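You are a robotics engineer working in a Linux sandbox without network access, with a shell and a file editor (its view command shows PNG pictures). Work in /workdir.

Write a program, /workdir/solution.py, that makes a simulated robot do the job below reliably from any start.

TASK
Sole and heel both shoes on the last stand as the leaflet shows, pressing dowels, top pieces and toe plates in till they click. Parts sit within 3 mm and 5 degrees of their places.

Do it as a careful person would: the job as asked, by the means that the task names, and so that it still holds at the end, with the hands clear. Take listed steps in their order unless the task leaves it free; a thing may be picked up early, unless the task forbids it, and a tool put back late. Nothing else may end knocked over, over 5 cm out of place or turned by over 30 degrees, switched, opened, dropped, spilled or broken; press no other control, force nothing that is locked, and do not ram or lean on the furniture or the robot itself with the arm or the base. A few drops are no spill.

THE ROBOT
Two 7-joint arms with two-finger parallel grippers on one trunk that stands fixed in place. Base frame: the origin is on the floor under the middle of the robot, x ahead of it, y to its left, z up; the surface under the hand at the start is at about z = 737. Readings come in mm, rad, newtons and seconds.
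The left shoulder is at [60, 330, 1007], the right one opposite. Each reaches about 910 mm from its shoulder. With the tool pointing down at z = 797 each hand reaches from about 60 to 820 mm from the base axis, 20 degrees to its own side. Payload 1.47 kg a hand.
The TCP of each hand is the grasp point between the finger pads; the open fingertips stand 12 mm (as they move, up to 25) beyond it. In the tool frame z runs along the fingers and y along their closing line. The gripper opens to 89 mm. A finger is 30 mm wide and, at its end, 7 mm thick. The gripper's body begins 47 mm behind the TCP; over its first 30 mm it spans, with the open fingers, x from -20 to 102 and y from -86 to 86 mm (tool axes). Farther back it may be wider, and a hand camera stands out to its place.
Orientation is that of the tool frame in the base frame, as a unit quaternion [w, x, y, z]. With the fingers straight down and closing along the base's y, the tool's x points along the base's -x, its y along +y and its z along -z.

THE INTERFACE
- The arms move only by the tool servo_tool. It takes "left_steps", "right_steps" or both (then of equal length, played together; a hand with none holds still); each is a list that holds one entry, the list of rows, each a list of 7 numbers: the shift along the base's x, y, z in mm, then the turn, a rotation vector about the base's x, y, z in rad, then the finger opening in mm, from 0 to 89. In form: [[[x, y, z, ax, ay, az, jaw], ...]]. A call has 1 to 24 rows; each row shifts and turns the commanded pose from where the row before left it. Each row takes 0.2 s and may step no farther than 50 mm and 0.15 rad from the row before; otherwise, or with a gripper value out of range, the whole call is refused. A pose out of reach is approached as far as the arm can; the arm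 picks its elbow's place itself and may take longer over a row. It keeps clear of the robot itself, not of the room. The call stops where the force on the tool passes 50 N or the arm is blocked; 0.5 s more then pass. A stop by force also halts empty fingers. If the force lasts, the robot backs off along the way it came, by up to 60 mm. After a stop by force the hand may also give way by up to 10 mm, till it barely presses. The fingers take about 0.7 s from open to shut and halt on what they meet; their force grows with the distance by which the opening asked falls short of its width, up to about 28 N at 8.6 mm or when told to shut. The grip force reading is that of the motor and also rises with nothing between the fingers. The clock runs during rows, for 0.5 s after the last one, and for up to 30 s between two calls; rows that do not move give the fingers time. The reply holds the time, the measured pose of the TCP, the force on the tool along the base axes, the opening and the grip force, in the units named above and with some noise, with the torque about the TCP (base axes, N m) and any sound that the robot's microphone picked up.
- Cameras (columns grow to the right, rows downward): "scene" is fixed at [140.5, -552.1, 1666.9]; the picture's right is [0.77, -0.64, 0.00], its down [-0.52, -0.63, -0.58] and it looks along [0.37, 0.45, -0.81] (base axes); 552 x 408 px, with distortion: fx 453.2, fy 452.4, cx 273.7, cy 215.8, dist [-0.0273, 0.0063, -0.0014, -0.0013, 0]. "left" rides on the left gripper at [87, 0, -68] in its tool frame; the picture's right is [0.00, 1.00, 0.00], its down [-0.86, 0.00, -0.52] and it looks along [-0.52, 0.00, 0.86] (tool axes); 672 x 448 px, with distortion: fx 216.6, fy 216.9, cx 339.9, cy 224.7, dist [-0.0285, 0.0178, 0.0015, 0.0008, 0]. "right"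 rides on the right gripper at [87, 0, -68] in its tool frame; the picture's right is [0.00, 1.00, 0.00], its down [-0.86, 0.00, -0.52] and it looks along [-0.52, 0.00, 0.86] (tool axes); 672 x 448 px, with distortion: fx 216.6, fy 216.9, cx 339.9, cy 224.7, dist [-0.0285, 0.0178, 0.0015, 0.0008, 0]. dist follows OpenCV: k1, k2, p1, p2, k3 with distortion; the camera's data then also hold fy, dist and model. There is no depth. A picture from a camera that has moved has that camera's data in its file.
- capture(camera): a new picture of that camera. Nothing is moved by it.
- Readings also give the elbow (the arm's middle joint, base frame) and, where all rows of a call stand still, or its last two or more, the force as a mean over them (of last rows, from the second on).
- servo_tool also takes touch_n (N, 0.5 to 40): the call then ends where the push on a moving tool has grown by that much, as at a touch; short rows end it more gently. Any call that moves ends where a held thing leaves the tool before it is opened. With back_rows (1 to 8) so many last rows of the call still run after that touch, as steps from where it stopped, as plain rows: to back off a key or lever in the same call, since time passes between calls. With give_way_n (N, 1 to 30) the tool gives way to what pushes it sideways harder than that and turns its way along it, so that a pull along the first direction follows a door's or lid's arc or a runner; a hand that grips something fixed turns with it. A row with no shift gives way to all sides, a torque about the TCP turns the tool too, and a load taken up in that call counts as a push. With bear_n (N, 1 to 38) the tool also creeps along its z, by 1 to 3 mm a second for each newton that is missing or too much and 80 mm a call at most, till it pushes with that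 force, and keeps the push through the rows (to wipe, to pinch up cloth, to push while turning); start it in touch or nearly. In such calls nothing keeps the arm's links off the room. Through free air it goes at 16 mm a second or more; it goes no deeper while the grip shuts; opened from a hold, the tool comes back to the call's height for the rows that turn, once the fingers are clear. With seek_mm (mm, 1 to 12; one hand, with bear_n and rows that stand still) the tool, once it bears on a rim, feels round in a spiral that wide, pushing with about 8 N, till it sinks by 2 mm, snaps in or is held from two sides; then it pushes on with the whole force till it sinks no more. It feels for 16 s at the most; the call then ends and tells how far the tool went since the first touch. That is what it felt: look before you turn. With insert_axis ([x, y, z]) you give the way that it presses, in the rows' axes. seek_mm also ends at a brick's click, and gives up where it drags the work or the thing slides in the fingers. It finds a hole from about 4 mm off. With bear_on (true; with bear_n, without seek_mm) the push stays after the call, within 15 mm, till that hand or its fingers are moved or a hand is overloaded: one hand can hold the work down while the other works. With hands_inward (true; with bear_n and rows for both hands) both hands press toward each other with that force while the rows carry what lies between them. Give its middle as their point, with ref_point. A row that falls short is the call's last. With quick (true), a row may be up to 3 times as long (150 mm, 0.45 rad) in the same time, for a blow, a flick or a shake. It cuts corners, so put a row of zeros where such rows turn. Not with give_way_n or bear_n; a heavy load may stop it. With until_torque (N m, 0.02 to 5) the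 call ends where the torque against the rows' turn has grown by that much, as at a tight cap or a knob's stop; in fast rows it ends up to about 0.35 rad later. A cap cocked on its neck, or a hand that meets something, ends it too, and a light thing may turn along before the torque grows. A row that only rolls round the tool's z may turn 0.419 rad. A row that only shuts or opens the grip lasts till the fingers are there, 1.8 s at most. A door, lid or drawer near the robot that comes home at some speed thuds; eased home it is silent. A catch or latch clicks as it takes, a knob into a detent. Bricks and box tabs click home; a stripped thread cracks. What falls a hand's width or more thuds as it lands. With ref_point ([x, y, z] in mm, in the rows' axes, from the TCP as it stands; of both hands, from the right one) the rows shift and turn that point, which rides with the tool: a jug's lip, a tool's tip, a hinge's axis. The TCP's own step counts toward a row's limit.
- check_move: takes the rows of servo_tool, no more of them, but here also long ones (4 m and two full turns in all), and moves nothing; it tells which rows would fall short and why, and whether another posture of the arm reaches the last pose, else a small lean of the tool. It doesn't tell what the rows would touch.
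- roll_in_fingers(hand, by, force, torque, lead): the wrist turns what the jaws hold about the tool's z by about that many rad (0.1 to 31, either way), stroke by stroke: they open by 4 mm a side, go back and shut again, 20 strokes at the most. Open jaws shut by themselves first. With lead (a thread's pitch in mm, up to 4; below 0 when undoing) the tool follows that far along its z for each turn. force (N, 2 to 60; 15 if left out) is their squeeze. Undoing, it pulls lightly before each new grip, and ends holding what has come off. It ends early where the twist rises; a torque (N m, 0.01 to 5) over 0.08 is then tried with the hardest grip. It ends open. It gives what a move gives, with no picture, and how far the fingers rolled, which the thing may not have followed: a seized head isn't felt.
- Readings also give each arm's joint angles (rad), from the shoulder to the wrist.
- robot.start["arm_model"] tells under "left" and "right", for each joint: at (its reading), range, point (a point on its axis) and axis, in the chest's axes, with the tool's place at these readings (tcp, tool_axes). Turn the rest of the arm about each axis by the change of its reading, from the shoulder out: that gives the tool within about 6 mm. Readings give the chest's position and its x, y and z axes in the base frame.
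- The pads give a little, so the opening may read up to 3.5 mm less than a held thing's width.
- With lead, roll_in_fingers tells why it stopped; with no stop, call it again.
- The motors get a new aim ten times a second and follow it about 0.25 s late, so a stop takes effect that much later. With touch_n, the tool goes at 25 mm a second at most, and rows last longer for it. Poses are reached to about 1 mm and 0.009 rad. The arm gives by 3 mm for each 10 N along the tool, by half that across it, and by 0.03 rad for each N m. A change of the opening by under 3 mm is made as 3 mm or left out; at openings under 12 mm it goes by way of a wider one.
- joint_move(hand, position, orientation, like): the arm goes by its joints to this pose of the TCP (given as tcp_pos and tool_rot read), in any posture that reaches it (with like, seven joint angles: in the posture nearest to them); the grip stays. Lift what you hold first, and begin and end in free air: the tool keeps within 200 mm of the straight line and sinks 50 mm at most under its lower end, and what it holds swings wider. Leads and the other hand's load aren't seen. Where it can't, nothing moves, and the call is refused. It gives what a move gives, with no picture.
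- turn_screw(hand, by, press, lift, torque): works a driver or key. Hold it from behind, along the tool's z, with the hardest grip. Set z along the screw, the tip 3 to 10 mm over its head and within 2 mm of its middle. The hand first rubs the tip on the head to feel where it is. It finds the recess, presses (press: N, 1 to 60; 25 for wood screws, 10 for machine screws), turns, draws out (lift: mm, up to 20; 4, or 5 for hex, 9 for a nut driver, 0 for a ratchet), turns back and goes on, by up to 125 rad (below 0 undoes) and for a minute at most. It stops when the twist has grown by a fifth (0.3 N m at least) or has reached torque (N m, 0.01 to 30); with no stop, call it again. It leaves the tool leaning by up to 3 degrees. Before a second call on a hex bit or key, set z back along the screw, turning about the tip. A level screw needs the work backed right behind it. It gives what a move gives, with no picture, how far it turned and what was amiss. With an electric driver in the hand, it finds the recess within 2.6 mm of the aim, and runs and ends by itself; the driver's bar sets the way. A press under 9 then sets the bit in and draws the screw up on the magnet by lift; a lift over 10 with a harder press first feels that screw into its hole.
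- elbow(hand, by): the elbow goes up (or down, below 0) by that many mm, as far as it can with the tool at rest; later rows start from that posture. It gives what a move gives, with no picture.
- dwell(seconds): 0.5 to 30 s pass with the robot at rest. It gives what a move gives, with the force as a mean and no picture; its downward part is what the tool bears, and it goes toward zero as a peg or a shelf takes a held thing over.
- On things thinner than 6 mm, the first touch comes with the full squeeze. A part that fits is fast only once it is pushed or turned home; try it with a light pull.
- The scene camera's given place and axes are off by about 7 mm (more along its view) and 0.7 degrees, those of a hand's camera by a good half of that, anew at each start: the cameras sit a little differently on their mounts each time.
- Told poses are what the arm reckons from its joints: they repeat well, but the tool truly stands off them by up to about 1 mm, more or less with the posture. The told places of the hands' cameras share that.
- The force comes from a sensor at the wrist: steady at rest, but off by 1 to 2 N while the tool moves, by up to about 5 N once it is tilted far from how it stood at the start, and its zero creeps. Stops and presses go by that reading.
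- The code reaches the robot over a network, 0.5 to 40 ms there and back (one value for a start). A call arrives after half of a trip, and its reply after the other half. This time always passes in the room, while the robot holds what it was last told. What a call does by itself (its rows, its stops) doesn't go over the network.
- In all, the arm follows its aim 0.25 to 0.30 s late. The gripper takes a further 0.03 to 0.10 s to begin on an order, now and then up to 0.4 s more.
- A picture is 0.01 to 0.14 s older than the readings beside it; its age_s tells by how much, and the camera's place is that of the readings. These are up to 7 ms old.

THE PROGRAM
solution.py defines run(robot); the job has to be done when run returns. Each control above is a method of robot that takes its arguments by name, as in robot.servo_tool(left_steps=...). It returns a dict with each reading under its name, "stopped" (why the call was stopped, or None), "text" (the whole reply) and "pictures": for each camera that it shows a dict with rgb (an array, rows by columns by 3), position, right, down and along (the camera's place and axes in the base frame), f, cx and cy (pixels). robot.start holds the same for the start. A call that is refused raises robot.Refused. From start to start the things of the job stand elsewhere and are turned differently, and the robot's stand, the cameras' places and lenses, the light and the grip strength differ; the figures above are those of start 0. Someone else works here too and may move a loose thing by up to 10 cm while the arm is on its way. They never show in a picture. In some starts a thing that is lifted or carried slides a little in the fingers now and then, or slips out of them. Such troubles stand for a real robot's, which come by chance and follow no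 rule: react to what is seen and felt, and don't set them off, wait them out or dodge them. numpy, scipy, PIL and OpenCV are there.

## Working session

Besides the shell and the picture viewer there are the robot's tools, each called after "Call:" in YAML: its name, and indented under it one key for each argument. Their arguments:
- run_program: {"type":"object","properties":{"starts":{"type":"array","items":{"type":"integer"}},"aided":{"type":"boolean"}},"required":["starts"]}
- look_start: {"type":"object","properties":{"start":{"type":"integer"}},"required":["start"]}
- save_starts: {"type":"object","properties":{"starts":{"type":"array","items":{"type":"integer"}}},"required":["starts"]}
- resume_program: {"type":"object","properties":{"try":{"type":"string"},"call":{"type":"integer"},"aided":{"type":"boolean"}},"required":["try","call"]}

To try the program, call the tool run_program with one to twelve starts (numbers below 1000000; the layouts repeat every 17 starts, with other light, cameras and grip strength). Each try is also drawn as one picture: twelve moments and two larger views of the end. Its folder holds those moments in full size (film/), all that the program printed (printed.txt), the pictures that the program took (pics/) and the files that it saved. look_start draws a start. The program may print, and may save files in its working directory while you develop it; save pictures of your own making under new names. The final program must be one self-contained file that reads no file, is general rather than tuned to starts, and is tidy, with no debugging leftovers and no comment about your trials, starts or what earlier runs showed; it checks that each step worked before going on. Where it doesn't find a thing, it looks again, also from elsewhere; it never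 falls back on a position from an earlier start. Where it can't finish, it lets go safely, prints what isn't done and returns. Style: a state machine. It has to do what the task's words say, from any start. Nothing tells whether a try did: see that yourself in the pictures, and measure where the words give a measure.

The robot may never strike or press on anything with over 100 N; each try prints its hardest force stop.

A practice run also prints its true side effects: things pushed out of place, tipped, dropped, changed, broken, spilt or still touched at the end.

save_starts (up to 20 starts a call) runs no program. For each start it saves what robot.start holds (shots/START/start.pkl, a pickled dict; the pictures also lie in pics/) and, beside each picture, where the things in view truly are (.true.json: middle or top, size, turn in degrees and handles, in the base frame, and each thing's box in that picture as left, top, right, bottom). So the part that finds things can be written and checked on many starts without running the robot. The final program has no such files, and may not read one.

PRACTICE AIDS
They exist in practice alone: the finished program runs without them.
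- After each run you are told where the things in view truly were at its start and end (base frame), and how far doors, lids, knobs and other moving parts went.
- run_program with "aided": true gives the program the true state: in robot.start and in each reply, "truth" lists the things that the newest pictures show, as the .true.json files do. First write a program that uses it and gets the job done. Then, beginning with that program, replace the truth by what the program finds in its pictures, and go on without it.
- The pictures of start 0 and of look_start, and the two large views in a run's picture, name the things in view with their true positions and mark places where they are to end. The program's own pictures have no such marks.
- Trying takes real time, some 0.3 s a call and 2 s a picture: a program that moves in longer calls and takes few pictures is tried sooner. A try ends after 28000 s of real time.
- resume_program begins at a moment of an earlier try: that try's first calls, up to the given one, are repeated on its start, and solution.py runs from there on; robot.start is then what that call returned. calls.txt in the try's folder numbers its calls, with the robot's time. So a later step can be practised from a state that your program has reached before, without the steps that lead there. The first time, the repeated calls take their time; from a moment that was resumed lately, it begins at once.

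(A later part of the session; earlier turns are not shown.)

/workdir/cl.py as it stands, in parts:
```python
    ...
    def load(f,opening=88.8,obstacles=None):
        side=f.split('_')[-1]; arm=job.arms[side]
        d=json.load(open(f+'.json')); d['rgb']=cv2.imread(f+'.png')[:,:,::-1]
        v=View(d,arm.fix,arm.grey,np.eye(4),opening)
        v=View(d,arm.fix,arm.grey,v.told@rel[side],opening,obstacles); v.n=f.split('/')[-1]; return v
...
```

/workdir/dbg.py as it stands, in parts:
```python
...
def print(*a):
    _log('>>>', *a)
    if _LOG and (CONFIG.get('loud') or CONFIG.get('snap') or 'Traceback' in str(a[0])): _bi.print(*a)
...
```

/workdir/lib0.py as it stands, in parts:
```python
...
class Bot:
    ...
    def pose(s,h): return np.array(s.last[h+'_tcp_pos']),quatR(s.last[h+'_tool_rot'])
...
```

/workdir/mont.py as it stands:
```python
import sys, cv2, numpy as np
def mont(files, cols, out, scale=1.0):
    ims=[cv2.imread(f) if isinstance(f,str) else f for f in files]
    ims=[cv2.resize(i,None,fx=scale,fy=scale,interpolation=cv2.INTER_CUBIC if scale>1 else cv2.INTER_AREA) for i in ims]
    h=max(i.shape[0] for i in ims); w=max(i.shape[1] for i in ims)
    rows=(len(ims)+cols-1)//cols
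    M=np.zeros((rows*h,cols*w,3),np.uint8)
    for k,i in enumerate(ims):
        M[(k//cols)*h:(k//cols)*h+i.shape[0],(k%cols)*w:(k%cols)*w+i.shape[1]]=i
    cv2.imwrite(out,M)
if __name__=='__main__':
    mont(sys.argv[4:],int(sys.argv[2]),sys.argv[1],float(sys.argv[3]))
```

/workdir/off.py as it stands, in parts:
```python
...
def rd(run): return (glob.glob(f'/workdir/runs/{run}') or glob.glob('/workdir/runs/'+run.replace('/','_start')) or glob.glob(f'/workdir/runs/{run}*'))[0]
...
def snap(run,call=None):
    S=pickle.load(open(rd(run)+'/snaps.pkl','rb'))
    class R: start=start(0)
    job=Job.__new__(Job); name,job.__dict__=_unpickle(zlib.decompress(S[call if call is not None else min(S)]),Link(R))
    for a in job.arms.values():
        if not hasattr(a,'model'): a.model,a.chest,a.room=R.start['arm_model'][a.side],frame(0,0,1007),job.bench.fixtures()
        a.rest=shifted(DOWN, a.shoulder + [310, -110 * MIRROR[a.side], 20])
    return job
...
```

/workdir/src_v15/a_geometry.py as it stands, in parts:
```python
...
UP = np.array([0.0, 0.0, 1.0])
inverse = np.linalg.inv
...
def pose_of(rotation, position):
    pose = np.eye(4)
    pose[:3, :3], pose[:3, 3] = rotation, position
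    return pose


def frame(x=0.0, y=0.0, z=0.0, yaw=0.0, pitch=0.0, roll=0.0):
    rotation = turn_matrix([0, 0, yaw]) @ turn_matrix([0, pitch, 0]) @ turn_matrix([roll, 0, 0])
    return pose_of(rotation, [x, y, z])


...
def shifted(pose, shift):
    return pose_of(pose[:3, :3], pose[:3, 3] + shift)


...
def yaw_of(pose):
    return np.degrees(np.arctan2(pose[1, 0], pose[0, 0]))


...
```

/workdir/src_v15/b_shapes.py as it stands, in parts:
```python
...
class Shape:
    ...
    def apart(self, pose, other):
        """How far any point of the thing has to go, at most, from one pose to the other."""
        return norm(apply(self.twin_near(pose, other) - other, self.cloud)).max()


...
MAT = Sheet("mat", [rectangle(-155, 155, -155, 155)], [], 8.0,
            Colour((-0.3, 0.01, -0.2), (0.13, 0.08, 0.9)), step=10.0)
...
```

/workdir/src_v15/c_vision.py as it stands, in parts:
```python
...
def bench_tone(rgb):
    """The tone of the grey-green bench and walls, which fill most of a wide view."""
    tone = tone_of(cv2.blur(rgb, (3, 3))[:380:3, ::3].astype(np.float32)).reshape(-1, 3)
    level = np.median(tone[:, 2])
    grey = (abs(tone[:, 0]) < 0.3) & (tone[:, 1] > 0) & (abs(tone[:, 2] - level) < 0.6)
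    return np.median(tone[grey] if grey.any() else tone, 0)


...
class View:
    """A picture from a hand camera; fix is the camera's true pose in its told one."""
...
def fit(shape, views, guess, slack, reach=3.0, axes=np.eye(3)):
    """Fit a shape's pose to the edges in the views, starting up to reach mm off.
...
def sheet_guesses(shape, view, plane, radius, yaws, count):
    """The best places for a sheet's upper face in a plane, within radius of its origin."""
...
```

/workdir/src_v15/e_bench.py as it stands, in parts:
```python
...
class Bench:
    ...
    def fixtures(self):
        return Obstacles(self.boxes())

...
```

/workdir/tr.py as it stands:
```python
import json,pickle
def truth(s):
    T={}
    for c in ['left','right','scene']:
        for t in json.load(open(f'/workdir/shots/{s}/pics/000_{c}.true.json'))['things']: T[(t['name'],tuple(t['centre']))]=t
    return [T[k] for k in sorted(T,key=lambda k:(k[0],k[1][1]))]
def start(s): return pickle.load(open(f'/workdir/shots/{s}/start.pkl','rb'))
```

```bash
cd /workdir && sed -n 340,672p src/f_job.py
```

```text
            return self.press_again
        if not self.steps:
            return self.finish
        if self.unsurveyed:
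            return self.survey
        if any(arm.stand is None for arm in self.arms.values()):
            return self.calibrate
        if self.step.shape in self.missing() and self.next_lookout():
            return self.search
        return self.plan if self.loose(self.step.shape) else self.give_up

    def search(self):
        point, eye = self.next_lookout()
        self.visited.append(eye)
        self.use(min(self.arms.values(), key=lambda arm: norm(eye - arm.shoulder)))
        views = self.scan(point, norm(eye - point), unit(eye - point))
        if views:
            self.unsurveyed = [side for side in list(self.bench.mats) if self.bench.note_mat(side, views)]
            if self.unsurveyed:
                raise Setback("a mat has been moved")
            self.bench.note_parts(self.missing(), views, point, 200, strayed=True)
        return self.find

    def plan(self):
        """Choose a part, from off the shoes or else from this shoe's side, where to bring it and how to hold it."""
        side, shape, bench = self.step.side, self.step.shape, self.bench
        parts = sorted(self.loose(shape), key=lambda part: MIRROR[side] * part.centre @ bench.stand[:3, 1])
        own = len(parts) - sum(step.shape is shape and step.side != side for step in self.steps)
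        parts = [part for part in parts if part.centre[2] > bench.level + 80] or parts[:max(own, 1)]
        best, self.hold = np.inf, None
        for part in parts:
            for detour, errand, holds in self.errands(part):
                for hold in holds if detour < best else []:
                    cost = detour + hold.cost + 40 * self.times_failed(hold)
                    if cost < best:
                        best, self.hold, self.errand = cost, hold, errand
                if best < detour + 110:
                    break
        if self.hold is None:
            for part in parts:
                bench.loose.remove(part)
                bench.leads.insert(0, Lead(shape, part.centre, 150))
            raise Setback(f"there is no way to take the {shape.name}")
        self.part.pose = self.hold.pick
        self.place = self.step.place @ inverse(self.entry) @ self.hold.put
        self.use(self.hold.arm)
        return self.approach

    def approach(self):
        """Look at the part from beside its grip (after setbacks, from its open side) and from just over it."""
        arm, hold, part = self.arm, self.hold, self.part
        obstacles, beside = self.bench.obstacles(part), lookout(hold, self.bench.obstacles())
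        thorough = beside is None or len(self.failures) > 1
        views = self.scan(part.centre, 170, open_side(part.centre, obstacles)) if thorough else []
        if not views and beside is not None:
            self.travel(beside, hold.opening)
        views = views or [arm.look(obstacles)]
        seen = fit(part.shape, views, part.pose, [5, 5, 2, 1, 1, 8], 5)
        if seen.quality > 0.6:
            part.pose = shifted(seen.pose, max((hold.pick - seen.pose)[2, 3], 0) * UP)
            planned, real = (room_to_grip(arm, pose @ hold.tool, hold.grip, hold.opening, obstacles)
                             for pose in (hold.pick, part.pose))
            if real < min(planned - 1.5, -2):
                self.hold = None
                raise Setback(f"the {part.shape.name} has less room than it seemed to")
            self.travel(standoff(hold, seen.pose, obstacles), hold.opening, step=14)
            closer = fit_resting(part.shape, views + [arm.look(obstacles)], seen.pose, 3)
            seen = seen if seen.quality > 0.8 and 0.55 < closer.quality < seen.quality - 0.17 else closer
        if seen.quality <= 0.6:
            self.lose_part()
            raise Setback(f"the {part.shape.name} is not where it was")
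        part.pose = seen.pose
        if angle_between(seen.pose[:3, 2], hold.pick[:3, 2]) > 20:
            self.hold = None
            raise Setback(f"the {part.shape.name} does not lie as it seemed to")
        self.hold, self.target, self.presses = hold._replace(pick=seen.pose), self.shoe @ self.place, 0
        return {"slide": self.slide, "press": self.inspect}.get(self.errand, self.grasp)

    def grasp(self):
        arm, hold = self.arm, self.hold
        if arm.settle(hold.pick @ hold.tool, touch_n=5) and arm.miss(hold.pick @ hold.tool) > 0.6 * hold.grip.bite:
            arm.draw_back(10)
            raise Setback("the fingers do not get round the part")
        self.held = inverse(arm.tool) @ hold.pick
        self.held[1, 3] = inverse(hold.tool)[1, 3]
        arm.ease_jaw(max(hold.grip.width - 12, 0))
        if not hold.grip.at:              # the tips go deeper as they follow a part that turns between them
            arm.move([arm.aim @ frame(z=tip_reach(max(arm.opening, 18)) - tip_reach(18))], step=2)
            arm.ease_jaw(0)
        if self.holding():
            arm.move(way_to_lift(arm, self.part, self.bench), step=8)
        if not self.holding():
            raise Setback("the grip has missed")
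        return self.carry

    def slide(self):
        """Push the part along the bench with shut fingers; its mat may be dragged along."""
        hold, part = self.hold, self.part
        way = (part.shape.centre(hold.put) - part.centre) * [1, 1, 0]
        self.shove(hold.pick @ hold.tool, way)
        part.pose = shifted(part.pose, way)
        self.unsurveyed = [side for side, mat in self.bench.mats.items()
                           if norm(mat[:3, 3] - part.centre) < 220 + part.shape.radius]
        return self.start_afresh

    def carry(self):
        if self.errand != "insert":
            return self.set_down
        over = shifted(self.shoe @ self.place, (self.step.entry + 16) * self.normal)
        self.travel(self.arm.within_reach(over @ inverse(self.held)))
        return self.align

    def set_down(self):
        self.lay_down(self.hold.put)
        return self.start_afresh

    def start_afresh(self):
        if self.part.shape is self.step.shape:
            self.lose_part()
        self.hold = None
        return self.recover

    def align(self):
        """See how the part sits in the fingers and where its place is, in one picture."""
        arm, shape = self.arm, self.part.shape
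        view = self.look()
        if not self.holding():
            raise Setback(f"the {shape.name} has left the fingers")
        if shape is not DOWEL:
            squash = min(arm.opening / self.hold.grip.width, 1) if shape is TOP_PIECE else 1
            seen = fit_held(shape, view, arm.tool, self.held, self.hold.grip.bite, squash)
            if seen.quality < 0.5:
                raise Setback(f"the {shape.name} sits badly in the fingers")
            if shape.apart(seen.pose, self.held) > 1.2: print("slid", (arm.tool @ (seen.pose - self.held))[:3] @ np.r_[shape.middle, 1], turn_vector(seen.pose @ inverse(self.held)))  # DEBUG
            self.held = seen.pose
        self.target = self.seen_shoe(view, arm.tool @ self.held) @ self.place
        return self.insert

    def insert(self):
        """Lower the part into its place; feel round for the hole where it stays on the rim."""
        arm, step, normal = self.arm, self.step, self.normal
        goal = self.target @ inverse(self.held)

        def short():
            return (arm.tool - goal)[:3, 3] @ normal

        def stuck():
            return self.pegged and short() > 3 and self.holding()

        self.link.clicks = 0
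        taps = TAPS @ np.array([np.cross(UP, goal[:3, 1]), goal[:3, 1]])
        for goal in [shifted(goal, tap) for tap in taps] if self.sideways else [goal]:
            arm.settle(shifted(goal, (step.entry + 2.5) * normal), touch_n=6)
            arm.move([shifted(goal, (step.entry - 5) * normal)], step=1, touch_n=4)
            if self.sideways: print("tap", round(short(), 1))  # DEBUG
            if short() < step.entry - 2:
                break
        inward = -arm.outward(goal) * (step.shape is DOWEL)       # a tight fit makes the arm give outward
        for _ in range(2):
            if stuck():
                arm.move([shifted(goal, (short() - 3) * normal + 0.8 * inward),
                          shifted(goal, -3 * normal + 2 * inward)], step=2, touch_n=8)
        if stuck() and short() < step.entry - 2 and step.shape is TOE_PLATE:
            goal = self.shoe @ self.place @ inverse(self.held)    # the pin draws the sole's toe along
            arm.move([shifted(goal, (short() + 1) * normal), shifted(goal, -3 * normal)], step=1, touch_n=8)
            print("drawn", round(short(), 1))  # DEBUG
        if stuck() and short() < step.entry - 2:
            print("wiggle", round(short(), 1))  # DEBUG
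            arm.bear(11)
            arm.bear(1)
        if stuck() and (short() > step.entry - 6 or step.shape is DOWEL):    # a jammed dowel would spring out
            print("seek", round(short(), 1))  # DEBUG
            reach = 5 if short() > step.entry - 2 else 2
            arm.move([], rest=3, bear_n=10, seek_mm=reach, insert_axis=(-normal).tolist())
            arm.bear(1)
        print("short", self.part.shape.name, round(short(), 1))  # DEBUG
        if not self.holding() or short() > (0.75 * step.entry if self.pegged else step.entry + 4):
            arm.draw_back(step.entry + 10)
            raise Setback(f"the {step.shape.name} does not go in")
        return self.release

    def release(self):
        part = self.part
        self.let_go()
        if part.shape is not DOWEL:
            return self.inspect
        if self.sideways:
            part.pose = self.target
            holds = ways_to_hold(takes_by(DOWEL.grips[:1], [self.arm], part), part, self.bench.fixtures(), [part.pose])
            self.hold = min(holds, key=lambda hold: hold.cost, default=self.hold)
            self.target = DOWEL.twin_near(self.target, self.hold.put)
        return self.press

    def inspect(self):
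        """See where the part has come to lie; one that lies far off is taken up again."""
        part, shape = self.part, self.part.shape
        if shape is TOE_PLATE:
            views = self.scan(part.centre, 150) or [self.look()]
            seen = surest(fit(shape, views, self.target @ frame(z=1, yaw=yaw), [2, 2, 2, 0.3, 0.3, 10], 4)
                          for yaw in (0, -15, 15))
        elif self.pegged:
            views = [self.look()]
            seen = fit(shape, views, self.target, [3, 3, 2, 0.3, 0.3, 4], 5)
        else:
            views = [self.look()]
            seen = surest(fit(shape, views, self.target @ frame(*shift), [3, 3, 1, 3, 3, 4], 5)
                          for shift in ((0, 0, 0), (4, 0, 2), (-4, 0, 2), (0, 4, 2), (0, -4, 2)))
        self.target = shape.twin_near(self.seen_shoe(views[-1], seen.pose) @ self.step.place, seen.pose)
        print("seen", round(seen.quality, 2), shape.centre(seen.pose) - shape.centre(self.target), turn_vector(seen.pose @ inverse(self.target)))  # DEBUG
        if seen.quality < (0.78 - 0.04 * len(self.failures) if shape is TOE_PLATE else 0.5) and not self.link.clicks:
            self.lose_part()
            raise Setback(f"the {shape.name} is not in its place")
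        part.pose = seen.pose
        askew = abs(yaw_of(inverse(self.target) @ seen.pose))
        if shape is TOE_PLATE and askew > 2.0 + 0.3 * len(self.failures):
            self.hold = None
            raise Setback(f"the {shape.name} sits askew")
        off = norm((part.centre - shape.centre(self.target))[:2])
        return self.nudge if off > 2.5 - 0.7 * self.presses and not self.pegged else self.press

    def nudge(self):
        """Push a part that rides on the rim of its pocket in, by its raised edge."""
        arm, shape = self.arm, self.part.shape
        off = (self.part.centre - shape.centre(self.target)) * [1, 1, 0]
        way, raised = -unit(off), Part(shape, self.target @ frame(z=self.step.entry))
        holds = ways_to_hold(pushes([arm], raised, way), raised, self.bench.fixtures(), [raised.pose])
        for hold in sorted(holds, key=lambda hold: hold.cost + 0.3 * arm.miss(hold.pick @ hold.tool))[:1]:
            behind = shifted(hold.pick @ hold.tool, off - 2 * way)
            print("nudge", off, round(hold.cost), round(180 - tilt_of(behind)))  # DEBUG
            self.travel(arm.within_reach(shifted(behind, 15 * UP)), 0.0)
            self.shove(behind, 7.5 * way - off)
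        return self.press

    def press(self):
        """Press the part home with the fingertips, and feel how high it stands."""
        arm, part, hold, clicks = self.arm, self.part, self.hold, self.step.clicks
        spread = 0.0 if clicks else max(hold.grip.width - 18, 0)
        on_top = hold.grip._replace(width=spread, bite=0.1)
        home = self.target @ tool_on(part.shape, on_top, hold.manner._replace(roll=0))

        def height():
            return (arm.tool - home)[:3, 3] @ self.normal

        if height() < 8:
            arm.draw_back(14 - height())
        arm.jaw = spread
        if arm.miss(home) > 35 or norm(turn_vector(home @ inverse(arm.tool))) > 15:
            self.travel(arm.within_reach(shifted(home, 18 * UP)))
        arm.move([shifted(home, 14 * UP)], rest=4)
        arm.aim = blend(arm.aim, arm.tool, 0.8)
        arm.move([shifted(home, -6 * UP)], step=2, touch_n=4)
        felt = height()
        print("before", round(height(), 1))  # DEBUG
        absent, cocked = felt < -2, part.shape is DOWEL and felt > 8.5
        if clicks and not (absent or cocked):
            arm.push_till_click()
            if arm.load: print("pressed", self.link.clicks, arm.load, round(height(), 1))  # DEBUG
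        seated = self.link.clicks and height() < 2.2 if clicks else not absent and felt < 1.2 + 0.15 * self.presses
        if not (clicks or seated or absent):
            arm.rub(self.target @ inverse(part.pose) @ arm.tool, 3 + 3 * self.presses)
            print("rubbed", round(height(), 1))  # DEBUG
        arm.draw_back(14)
        if seated:
            self.pressed += [(arm, home)] if clicks and part.shape is not DOWEL else []
            return self.next_step
        self.presses += 1
        if absent:
            self.lose_part()
        if absent or cocked or self.presses > (2 if clicks else 3):
            raise Setback(f"the {part.shape.name} does not go home")
        arm.jaw = hold.opening
        arm.move([arm.within_reach(shifted(home, 22 * UP))], rest=3)
        return self.press if part.shape is DOWEL else self.inspect

    def next_step(self):
        self.part.pose = self.shoe @ self.step.place
        self.bench.loose.remove(self.part)
        self.bench.fitted.append(self.part)
        self.steps.pop(0)
        self.hold, self.failures, self.visited = None, [], []
        return self.find

    def press_again(self):
        """Something has been heard to pop out: press once more on each outer part that had clicked."""
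        for arm, home in self.pressed:
            self.use(arm)
            self.travel(arm.within_reach(shifted(home, 18 * UP)), 0.0)
            self.link.clicks = 0
            arm.move([shifted(home, 14 * UP), shifted(home, -6 * UP)], step=2, touch_n=4)
            print("again", round((arm.tool - home)[2, 3], 1))  # DEBUG
            arm.push_till_click()
            arm.draw_back(14)
        self.link.pops = 0
        return self.find

    def recover(self):
        """Go on from where a setback has left things."""
        self.failures.append(self.hold)
        if len(self.failures) > MOST_SETBACKS:
            return self.give_up
        if self.holding():
            if sum(other is self.hold for other in self.failures) > 1:
                self.hold, self.errand = self.hold._replace(put=self.hold.pick), "set down"
            return self.carry
        if self.held is not None:
            self.let_go()
            self.lose_part()
        self.hold = None
        return self.find if self.bench else self.find_stand

    def give_up(self):
        undone = [f"{step.shape.name} ({step.side} shoe)" for step in self.steps]
        print("Not done:", ", ".join(undone + ["a part that has popped out"] * bool(self.link.pops)))
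        if self.holding():
            with contextlib.suppress(Setback):
                self.lay_down(self.hold.pick)
        if self.holding():
            with contextlib.suppress(Setback):
                self.arm.aim = self.arm.tool
                self.arm.move([shifted(self.arm.tool, -200 * UP)], step=4, touch_n=4)
                self.let_go()
        return self.finish

    def finish(self):
        with contextlib.suppress(Setback):
            if self.arm:
                self.travel(self.arm.rest)
        return None


def run(robot):
    job = Job(robot)
    job.run(job.find_stand)
```

```bash
cd /workdir && ls runs/075_start164 && ls runs/075_start164/pics | grep png | tail -50 && tail -60 runs/075_start164/calls.txt | cut -c1-200 && cat off.py | head -80
```

```text
calls.txt
film
film.png
pics
printed.txt
solution.py
616_left.png
619_left.png
621_left.png
633_left.png
635_left.png
639_left.png
641_left.png
643_left.png
657_left.png
668_left.png
678_right.png
683_right.png
686_left.png
690_left.png
707_right.png
712_right.png
715_left.png
721_left.png
731_right.png
735_right.png
738_left.png
741_left.png
758_right.png
760_right.png
764_left.png
767_left.png
780_right.png
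785_right.png
788_left.png
793_left.png
803_right.png
809_right.png
812_left.png
817_left.png
827_right.png
832_right.png
835_left.png
840_left.png
853_right.png
858_right.png
861_left.png
866_left.png
881_right.png
886_right.png
889_left.png
893_left.png
907_right.png
912_right.png
915_left.png
918_left.png
812 1704.6 s elbow
813 1706.0 s servo_tool
814 1707.0 s elbow
815 1708.0 s elbow
816 1708.9 s elbow
817 1710.1 s servo_tool
818 1711.0 s elbow
819 1711.9 s elbow
820 1712.8 s elbow
821 1716.5 s servo_tool
822 1717.4 s elbow
823 1717.4 s capture
824 1722.3 s servo_tool
825 1723.2 s elbow
826 1724.1 s elbow
827 1725.0 s elbow
828 1725.1 s capture
829 1735.6 s servo_tool
830 1740.5 s servo_tool
831 1740.6 s capture
832 1745.0 s servo_tool
833 1746.1 s elbow
834 1747.0 s elbow
835 1747.0 s capture
836 1751.0 s servo_tool
837 1751.9 s elbow
838 1752.8 s elbow
839 1753.8 s elbow
840 1755.0 s servo_tool
841 1756.0 s elbow
842 1756.9 s elbow
843 1757.8 s elbow
844 1759.4 s servo_tool
845 1760.3 s elbow
846 1761.3 s elbow
847 1765.0 s servo_tool
848 1765.0 s capture
849 1769.9 s servo_tool
850 1770.9 s elbow
851 1771.8 s elbow
852 1772.7 s elbow
853 1772.7 s capture
854 1784.3 s servo_tool
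855 1789.2 s servo_tool
856 1789.2 s capture
857 1793.7 s servo_tool
858 1794.8 s elbow
859 1794.8 s capture
860 1799.0 s servo_tool
861 1799.9 s elbow
862 1800.8 s elbow
863 1801.7 s elbow
864 1803.2 s servo_tool
865 1804.2 s elbow
866 1805.1 s elbow
867 1806.0 s elbow
868 1807.2 s servo_tool
869 1808.1 s elbow
870 1809.0 s elbow
871 1809.9 s elbow
import glob,time,sys,pickle,zlib
OFFLINE=True; CONFIG={}
for f in sorted(glob.glob('/workdir/src/*.py')): exec(compile(open(f).read(),f,'exec'))
exec(compile(open('/workdir/dbg.py').read(),'dbg.py','exec'))
from tr import *
from mont import mont
SH=_SHAPES; ps=_ps; ST=_S; rawfit=_fit
def rd(run): return (glob.glob(f'/workdir/runs/{run}') or glob.glob('/workdir/runs/'+run.replace('/','_start')) or glob.glob(f'/workdir/runs/{run}*'))[0]
def view(run,n,usual=None):
    d=pickle.load(open(f'{rd(run)}/view_{int(n):03d}.pkl','rb')); p=d['picture']; p['rgb']=cv2.imdecode(p['png'],1)[:,:,::-1]
    o=None; p['rgb']=p['rgb']*d.get('gain',1.0)
    if usual:
        a,b,c=d['grey']; g=max(usual/np.exp(c),1); p['rgb']=p['rgb']*g; d['grey']=tone_of(g*(np.exp([c-b/6+a/2,c+b/3,c-b/6-a/2])-6)).astype(np.float32)
    if d['obstacles']: o=Obstacles.__new__(Obstacles); o.__dict__=d['obstacles']
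    v=View(p,d['fix'],d['grey'],d['tool'],d['opening'],o); v.n=int(n); v.truth=d.get('truth'); return v
def snap(run,call=None):
    S=pickle.load(open(rd(run)+'/snaps.pkl','rb'))
    class R: start=start(0)
    job=Job.__new__(Job); name,job.__dict__=_unpickle(zlib.decompress(S[call if call is not None else min(S)]),Link(R))
    for a in job.arms.values():
        if not hasattr(a,'model'): a.model,a.chest,a.room=R.start['arm_model'][a.side],frame(0,0,1007),job.bench.fixtures()
        a.rest=shifted(DOWN, a.shoulder + [310, -110 * MIRROR[a.side], 20])
    return job
def draw(im,v,shape,pose,c=(0,255,0),sc=1,o=(0,0)):
    P=apply(pose,shape.contour(v,pose)[0])
    for p,s in zip(v.project(P),v.shows(P)): cv2.circle(im,tuple(((p+.5-o)*sc-.5).round().astype(int)),0 if sc<2 else 1,c if s else (0,0,255),-1)
def image(v,sc=1): return cv2.resize(np.ascontiguousarray(v.rgb[:,:,::-1].astype(np.uint8)),None,fx=sc,fy=sc,interpolation=cv2.INTER_CUBIC if sc>1 else cv2.INTER_AREA)
if __name__=='__main__':
    # off.py cols scale run:n ...   (suffix - for no overlay)
    cols,sc=int(sys.argv[1]),float(sys.argv[2]); ims=[]
    for a in sys.argv[3:]:
        if ':' in a: run,a=a.split(':')
        v=view(run,a.rstrip('-')); im=image(v,sc)
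        if not a.endswith('-'):
            for k,ns,pose in pickle.load(open(rd(run)+'/fits.pkl','rb')):
                if v.n in ns: draw(im,v,SH[k],pose,(0,255,0),sc)
        cv2.putText(im,f'{run}:{a}',(5,20),0,0.6,(0,255,255),2); ims.append(im)
    mont(ims,cols,'/workdir/v/a.png')
import builtins; say=builtins.print
```

```bash
cd /workdir && P=runs/075_start164/pics && python3 mont.py v/a.png 3 0.7 $P/616_left.png $P/633_left.png $P/643_left.png $P/657_left.png $P/668_left.png $P/678_right.png $P/683_right.png $P/686_left.png $P/690_left.png $P/707_right.png $P/712_right.png $P/715_left.png; ls $P | grep png | sed -n '75,100p'; grep -c . runs/075_start164/calls.txt
```

```text
461_right.png
467_right.png
477_right.png
483_left.png
485_left.png
495_left.png
504_left.png
509_left.png
511_left.png
522_left.png
531_left.png
542_right.png
544_right.png
557_right.png
563_right.png
571_right.png
573_right.png
582_right.png
593_right.png
595_right.png
608_left.png
610_left.png
612_left.png
616_left.png
619_left.png
621_left.png
871
```

View /workdir/v/a.png

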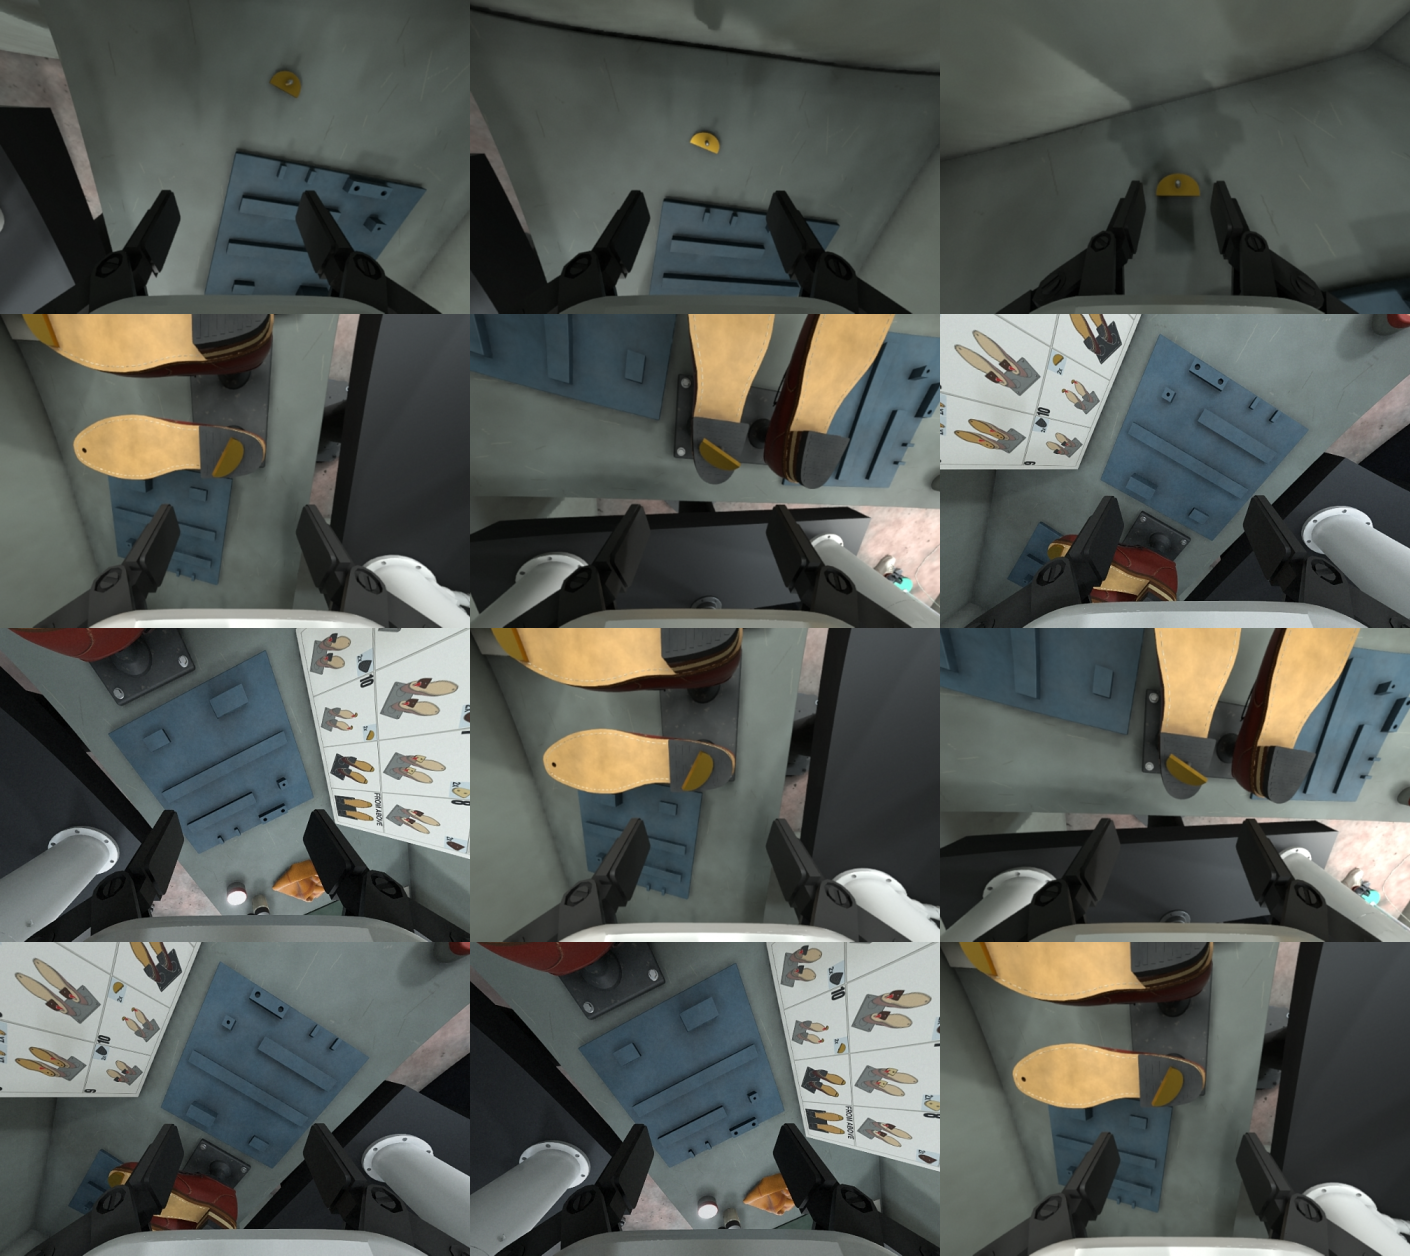

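```bash
cd /workdir && grep -c "mat has been moved" runs/*/printed.txt | grep -v ":0" ; cat runs/075_start164/pics/668_left.json; sed -n 1,140p src/c_vision.py
```

```text
runs/055_start68/printed.txt:1
runs/073_start137/printed.txt:1
runs/075_start164/printed.txt:11
{"position": [380.2, 66.3, 1042.4], "right": [0.0516, -0.9859, 0.1595], "down": [-0.9593, -0.0046, 0.2822], "along": [-0.2775, -0.1676, -0.946], "f": 216.6, "cx": 339.9, "cy": 224.7, "fy": 216.9, "dist": [-0.0285, 0.0178, 0.0015, 0.0008, 0], "model": "radial", "age_s": 0.031}# ---------------------------------------------------------------- seeing

Sighting = namedtuple("Sighting", "pose quality seen")
COMPASS = circle(0, 0, 1, 16)
CHANCE = np.random.default_rng(0)
BRIGHT_BENCH = 120.0                      # where the bench shows brighter than this, pale things burn out


def tone_of(rgb):
    log = np.log(np.maximum(rgb, 0) + 6.0)
    red, green, blue = log[..., 0], log[..., 1], log[..., 2]
    return np.stack([red - blue, 2 * green - red - blue, (red + green + blue) / 3], -1)


def bench_tone(rgb):
    """The tone of the grey-green bench and walls, which fill most of a wide view."""
    tone = tone_of(cv2.blur(rgb, (3, 3))[:380:3, ::3].astype(np.float32)).reshape(-1, 3)
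    level = np.median(tone[:, 2])
    grey = (abs(tone[:, 0]) < 0.3) & (tone[:, 1] > 0) & (abs(tone[:, 2] - level) < 0.6)
    return np.median(tone[grey] if grey.any() else tone, 0)


def likeness(tone, colour):
    """How like a colour the tones are; their fourth value is how much warmth may have been burnt out."""
    off = tone[..., :3] - np.float32(colour.middle)
    lost = np.clip(-off[..., 0], 0, tone[..., 3])
    off[..., 0] += lost
    off[..., 1] -= np.clip(off[..., 1], -lost / 2, lost)
    off /= np.float32(colour.spread)
    like = 1 / (1 + (off * off).sum(-1) ** 2)
    return np.max([like] + [likeness(tone, sheen) for sheen in colour.sheens], 0)


def sample(image, uv, method=cv2.INTER_LINEAR):
    uv = np.clip(uv, -50, 2000).astype(np.float32)
    if uv.ndim == 2:
        return cv2.remap(image, uv[None], None, method)[0]
    return cv2.remap(image, uv, None, method)


def tip_reach(opening):
    """How far the fingertips stand beyond the TCP; the fingers swing on 55 mm links."""
    return np.sqrt(55.0 ** 2 - (opening / 2 - 8.94) ** 2) - 29.7


def finger_blocks(opening):
    """Point sets, in the tool's axes, whose hulls cover the gripper in its own camera."""
    half, tip = opening / 2, tip_reach(opening)
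    blocks = [grid((-38, 38), (-55, 55), (-78, -90))]
    for side in (-1, 1):
        pad = np.r_[grid((-15, 15), (half, half + 7.5), (tip,)),
                    grid((-15, 15), (half, half + 11), (tip - 18, tip - 40))]
        links = np.r_[grid((-17, 17), (half + 2, half + 16), (tip - 39,)),
                      grid((-17, 17), (half + 40,), (tip - 58,)),
                      grid((-17, 17), (10, 60), (-80,))]
        blocks += [pad * [1, side, 1], links * [1, side, 1]]
    return blocks


class View:
    """A picture from a hand camera; fix is the camera's true pose in its told one."""

    def __init__(self, picture, fix, grey, tool, opening, obstacles=None):
        self.rgb = np.ascontiguousarray(picture["rgb"], np.float32)
        smooth = cv2.GaussianBlur(self.rgb, (0, 0), 0.7)
        overexposure = np.clip(grey[2] + grey[0] / 2 - np.log(BRIGHT_BENCH), 0, 0.38)
        self.tone = np.dstack([tone_of(smooth) - grey, np.float32(overexposure * (smooth[..., 0] > 240))])
        axes = np.column_stack([picture[k] for k in ("right", "down", "along")])
        self.told = pose_of(Rotation.from_matrix(axes).as_matrix(), picture["position"])
        self.pose = self.told @ fix
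        self.focal = np.array([picture["f"], picture.get("fy", picture["f"])])
        self.middle = np.array([picture["cx"], picture["cy"]])
        self.lens = np.array(picture.get("dist", np.zeros(5)), float)
        self.tool, self.obstacles = tool, obstacles
        self.clear = np.ones(self.rgb.shape[:2], np.float32)
        self.hide([apply(tool, block) for block in finger_blocks(opening)])

    def project(self, points):
        local = (points - self.pose[:3, 3]) @ self.pose[:3, :3]
        depth = np.maximum(local[..., 2], 1.0)
        x, y = local[..., 0] / depth, local[..., 1] / depth
        r = np.minimum(x * x + y * y, 5.0)
        k1, k2, p1, p2, k3 = self.lens
        gain = 1 + r * (k1 + r * (k2 + r * k3)) + 2 * np.clip(p1 * y + p2 * x, -0.02, 0.02)
        return np.stack([x * gain + p2 * r, y * gain + p1 * r], -1) * self.focal + self.middle

    def rays(self, uv):
        plain = (uv - self.middle) / self.focal
        plain = cv2.undistortPoints(plain.reshape(-1, 1, 2), np.eye(3), self.lens).reshape(plain.shape)
        return unit(plain @ self.pose[:3, :2].T + self.pose[:3, 2])

    def shows(self, points):
        """Which of the points are in the picture and hidden by nothing."""
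        shown = sample(self.clear, self.project(points)) > 0.9
        return shown & (self.obstacles.free_share(self.pose[:3, 3], points) == 1) if self.obstacles else shown

    def scale(self, point):
        """Pixels to the mm at a point."""
        return self.focal[0] / max((point - self.pose[:3, 3]) @ self.pose[:3, 2], 40.0)

    def hide(self, blocks):
        """Mark as unseen whatever lies behind the hulls of these point sets."""
        for points in blocks:
            points = points[(points - self.pose[:3, 3]) @ self.pose[:3, 2] > 8]
            if len(points) > 2:
                hull = cv2.convexHull(self.project(points).round().astype(np.int32))
                cv2.fillConvexPoly(self.clear, hull, 0)
                cv2.polylines(self.clear, [hull], True, 0, 2)


def find_edges(view, shape, pose, reach):
    """Look along the contour's normals, reach pixels each way, for the edge of the shape.

    Gives the contour's points, where they were found, their normals, their weights (nought where
    no edge shows) and which of them are in sight.  Where a wall shows, the edge may be its foot.
    """
    points, normal, wall = shape.contour(view, pose)
    at = view.project(apply(pose, points))
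    steps = np.arange(-reach - 2, reach + wall.max() + 2.01, 0.5)
    lines = at[:, None] + steps[:, None] * normal[:, None]
    aside = normal[:, None, ::-1] * [0.8, -0.8]
    rgb = sum(sample(view.rgb, lines + k * aside, cv2.INTER_CUBIC) for k in (-1, 0, 1)) / 3
    inner = view.project(apply(pose, shape.inner))
    tones = sample(view.tone, inner)
    own = (likeness(tones, shape.colour) > 0.3) & (sample(view.clear, inner) > 0.9)
    colour = shape.colour
    if isinstance(shape, Sheet) and own.sum() > 8:
        colour = Colour(np.median(tones[own, :3], 0), np.array(colour.spread) * [1, 1, 0.8])
    like = likeness(sample(view.tone, lines), colour)
    slope = norm(rgb[:, 4:] - rgb[:, :-4])
    before, peak, after = slope[:, 1:-3], slope[:, 2:-2], slope[:, 3:-1]
    score = like[:, :-8] * (1 - shape.colour.rarity * like[:, 8:]) * peak / (peak + 20)
    score *= (peak >= before) & (peak >= after) & (peak > 7)
    steps = steps[4:-4]
    off = np.minimum(abs(steps), abs(steps - wall[:, None])) / reach
    score *= off <= 1
    best = np.arange(len(at)), np.argmax(score * np.exp(-0.7 * off ** 2), 1)
    bend = np.maximum(2 * peak[best] - before[best] - after[best], 1e-3)
    offset = steps[best[1]] + np.clip(0.25 * (after[best] - before[best]) / bend, -0.3, 0.3)
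    found = at + offset[:, None] * normal
```

```bash
cd /workdir && grep -n "def look" -A28 src/d_arm.py; grep -n "^def fit(" -A45 src/c_vision.py; grep -n "MAT" src/b_shapes.py; cat tr.py | head -30
```

```text
297:    def look(self, obstacles=None):
298-        return self.view(self.link.call("capture", camera=self.side)["pictures"][self.side], obstacles)
299-
300-
155:def fit(shape, views, guess, slack, reach=3.0, axes=np.eye(3)):
156-    """Fit a shape's pose to the edges in the views, starting up to reach mm off.
157-
158-    slack tells how far the pose may be from the guess: three shifts and three turns, along the
159-    columns of axes.  The last view is taken as exact; the others may each be a little off.
160-    """
161-    size = 7 + 3 * (len(views) - 1)
162-    stiffness = 1 / np.r_[slack, 0.25, [0.4] * (size - 7)] ** 2
163-    state, pose, start = np.zeros(size), guess, shape.centre(guess)
164-    for share in (1.0, 0.7, 0.45, 0.25, 0.0, 0.0):
165-        rows, misses, weights, widths, sights = [], [], [], [], []
166-        for i, view in enumerate(reversed(views)):
167-            own = slice(4 + 3 * i, 7 + 3 * i)
168-            placed = shifted(pose, state[own]) if i else pose
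169-            pixels = np.clip(np.round(share * reach * view.scale(start)), 2, 24)
170-            points, found, normal, weight, in_sight = find_edges(view, shape, placed, pixels)
171-            points = apply(placed, points)
172-            at, slopes = edge_slopes(view, points, normal)
173-            row = np.zeros((len(points), size))
174-            row[:, :3] = slopes @ axes
175-            row[:, 3:6] = np.radians(np.cross(points - shape.centre(placed), slopes)) @ axes
176-            row[:, 6] = 1
177-            if i:
178-                row[:, own] = slopes
179-            rows.append(row)
180-            misses.append(((found - at) * normal).sum(1) - state[6])
181-            weights.append(weight)
182-            widths.append(np.full(len(points), 0.3 * pixels))
183-            sights.append(in_sight)
184-        rows, misses, weights, widths, sights = map(
185-            np.concatenate, (rows, misses, weights, widths, sights))
186-        step = np.zeros(size)
187-        for _ in range(4):
188-            trust = weights / (1 + ((misses - rows @ step) / widths) ** 2) / np.maximum(widths, 0.8) ** 2
189-            step = np.linalg.solve(rows.T @ (rows * trust[:, None]) + np.diag(stiffness),
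190-                                   rows.T @ (trust * misses) - stiffness * state)
191-        state += step
192-        pose = shifted(turned(pose, axes @ step[3:6], shape.centre(pose)), axes @ step[:3])
193-    if shape is DOWEL:                    # its spin doesn't show
194-        pose = shifted(turned(guess, swing(guess[:3, 2], pose[:3, 2]), start), shape.centre(pose) - start)
195-    hits = np.minimum(weights / 0.3, 1) / (1 + ((misses - rows @ step) / 0.9) ** 4)
196-    return Sighting(pose, hits.sum() / (sights.sum() + 3), sights.mean())
197-
198-
199-def surest(sightings):
200-    """The first of the sightings that is about as good as the best, if there are any."""
277:MAT_BLOCKS = [(-155, 155, -155, 155, 8), (-105, -65, 96, 120, 18), (30, 90, 93, 123, 33),
281:MAT = Sheet("mat", [rectangle(-155, 155, -155, 155)], [], 8.0,
import json,pickle
def truth(s):
    T={}
    for c in ['left','right','scene']:
        for t in json.load(open(f'/workdir/shots/{s}/pics/000_{c}.true.json'))['things']: T[(t['name'],tuple(t['centre']))]=t
    return [T[k] for k in sorted(T,key=lambda k:(k[0],k[1][1]))]
def start(s): return pickle.load(open(f'/workdir/shots/{s}/start.pkl','rb'))
```

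```bash
cd /workdir && grep -n "def view" -A14 src/d_arm.py; ls shots | tr '\n' ' '; cat > t_mat.py <<'EOF'
from off import *
import json
for t in truth(164%17): print(t['name'],t['centre'],t.get('turn'),t.get('size')) if 'board' in t['name'] or 'stand' in t['name'] else None
EOF
python3 t_mat.py; cat runs/055_start68/printed.txt | grep -n Setback; ls runs | grep -E "_start(11|28|45|62|79|96|113|130|147)$"
```

```text
293:    def view(self, picture, obstacles=None):
294-        picture = {**picture, "rgb": self.gain * picture["rgb"]}
295-        return View(picture, self.fix, self.grey, self.tool, self.opening, obstacles)
296-
297-    def look(self, obstacles=None):
298-        return self.view(self.link.call("capture", camera=self.side)["pictures"][self.side], obstacles)
299-
300-
0 1 10 11 12 13 14 15 16 17 18 19 2 20 21 22 23 24 25 26 27 28 29 3 30 31 32 33 4 5 5000 5001 5002 5003 5004 5005 5006 5007 5008 5009 5010 5011 5012 5013 5014 5015 5016 5017 5018 5019 6 7 700020 700021 700022 700023 700024 700025 700026 700027 700028 700029 700030 700031 700032 700033 700034 700035 700036 700037 700038 700039 8 9 1:Setback: the dark lift is not where it was
2:Setback: a mat has been moved
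021_start11
028_start11
034_start28
039_start45
046_start11
051_start62
052_start62
056_start79
058_start96
063_start96
069_start113
070_start130
074_start147
```

```bash
cd /workdir && cat > t_mat.py <<'EOF'
from off import *
import json
S=pickle.load(open(rd('074_start147')+'/snaps.pkl','rb')); job=snap('074_start147',max(S)); b=job.bench
P='runs/075_start164/pics/'
def V(name):
    p=json.load(open(P+name+'.json')); p['rgb']=cv2.imread(P+name+'.png')[:,:,::-1].astype(np.float32)
    side=name.split('_')[1]
    first=cv2.imread(sorted(glob.glob(P+f'*_{side}.png'))[0])[:,:,::-1].astype(np.float32)
    cam=pose_of(Rotation.from_matrix(np.column_stack([p[k] for k in ("right","down","along")])).as_matrix(),p['position'])
    loc=pose_of(Rotation.from_matrix(np.column_stack([[0,1,0],[-.857,0,-.515],[-.515,0,.857]])).as_matrix(),[87,0,-68])
    return View(p,frame(),bench_tone(first),cam@inverse(loc),89)
L=[V('657_left'),V('668_left')]; R=[V('678_right'),V('683_right')]
say(b.stand[:3,3],yaw_of(b.stand),{k:(m[:3,3],yaw_of(m)) for k,m in b.mats.items()})
for views in (R,L):
    top=b.mats['right']@frame(z=MAT.thick)
    s=fit(MAT,views,top,[15,15,8,.3,.3,4],15); say('free',s.pose[:3,3],yaw_of(s.pose),s.quality,s.seen)
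    if views is R:
        dz=s.pose[2,3]-top[2,3]; b.stand=shifted(b.stand,dz*UP); b.mats['right']=frame(*s.pose[:2,3],b.level,yaw_of(s.pose))
    for name in ('none','fix'):
        mats=b.mats; b.mats={}; o=b.fixtures(); b.mats=mats
        for v in views: v.obstacles=None if name=='none' else o
        top=b.mats['right']@frame(z=MAT.thick)
        for g in [top]+sheet_guesses(MAT,views[-1],top,170,np.arange(-30,31,3),2):
            s=fit(MAT,views,g,[15,15,.3,.1,.1,4],15); say(' ',name,s.pose[:3,3].round(1),round(yaw_of(s.pose),1),round(s.quality,2),round(s.seen,2),round(MAT.apart(s.pose,top),1))
        say('  still',fit(MAT, views, top, [1, 1, 0.3, 0.1, 0.1, 0.25], 1)[1:])
EOF
python3 t_mat.py
```

```text
[340.93 -26.93 863.93] -3.4260869784168153 {'left': (array([573.72, 231.57, 740.04]), np.float64(-10.962095912904658)), 'right': (array([ 416.13, -320.63,  739.43]), np.float64(-1.8147513750466107))}Traceback (most recent call last):
  File "/workdir/t_mat.py", line 16, in <module>
    s=fit(MAT,views,top,[15,15,8,.3,.3,4],15); say('free',s.pose[:3,3],yaw_of(s.pose),s.quality,s.seen)
  File "dbg.py", line 51, in fit
    _log(f'  fit {shape.name} v{[v.n for v in views]} q{s.quality:.2f} s{s.seen:.2f} {_ps(s.pose)} d', shape.centre(s.pose) - shape.centre(guess), turn_vector(s.pose @ inverse(guess)))
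                                 ^^^
AttributeError: 'View' object has no attribute 'n'
```

```bash
cd /workdir && sed -i 's/^import json/import json\nimport off; fit=off.fit=rawfit/' t_mat.py && python3 t_mat.py
```

```text
[340.93 -26.93 863.93] -3.4260869784168153 {'left': (array([573.72, 231.57, 740.04]), np.float64(-10.962095912904658)), 'right': (array([ 416.13, -320.63,  739.43]), np.float64(-1.8147513750466107))}
free [ 421.56 -312.46  750.8 ] -1.7083172801798272 0.6600855765294795 0.9556451612903226
  none [ 421.5 -312.5  750.8] -1.7 0.65 0.96 0.2
  none [ 421.5 -312.5  750.8] -1.7 0.66 0.96 0.2
  none [ 380.1 -311.3  750.7] -1.7 0.26 0.92 41.5
  still (np.float64(0.659151022528578), np.float64(0.9556451612903226))
  fix [ 421.5 -312.5  750.8] -1.7 0.65 0.96 0.2
  fix [ 421.5 -312.5  750.8] -1.7 0.66 0.96 0.2
  fix [ 380.1 -311.3  750.7] -1.7 0.26 0.92 41.5
  still (np.float64(0.659151022528578), np.float64(0.9556451612903226))
free [ 412.57 -321.7   750.77] -1.758734294767343 0.39451423693549875 0.532258064516129
  none [ 412.4 -322.3  750.8] -1.8 0.4 0.53 13.7
  none [ 408.1 -467.1  750.8] -1.6 0.72 0.3 155.6
  none [ 377.2 -406.4  750.8] -22.9 0.13 0.38 176.6
  still (np.float64(0.030002896662259675), np.float64(0.5524193548387096))
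  fix [ 412.4 -322.3  750.8] -1.8 0.73 0.28 13.7
  fix [ 408.1 -467.1  750.8] -1.6 0.72 0.3 155.6
  fix [ 380.  -407.9  750.8] -23.3 0.14 0.31 177.3
  still (np.float64(0.07000675887860591), np.float64(0.22983870967741934))
```

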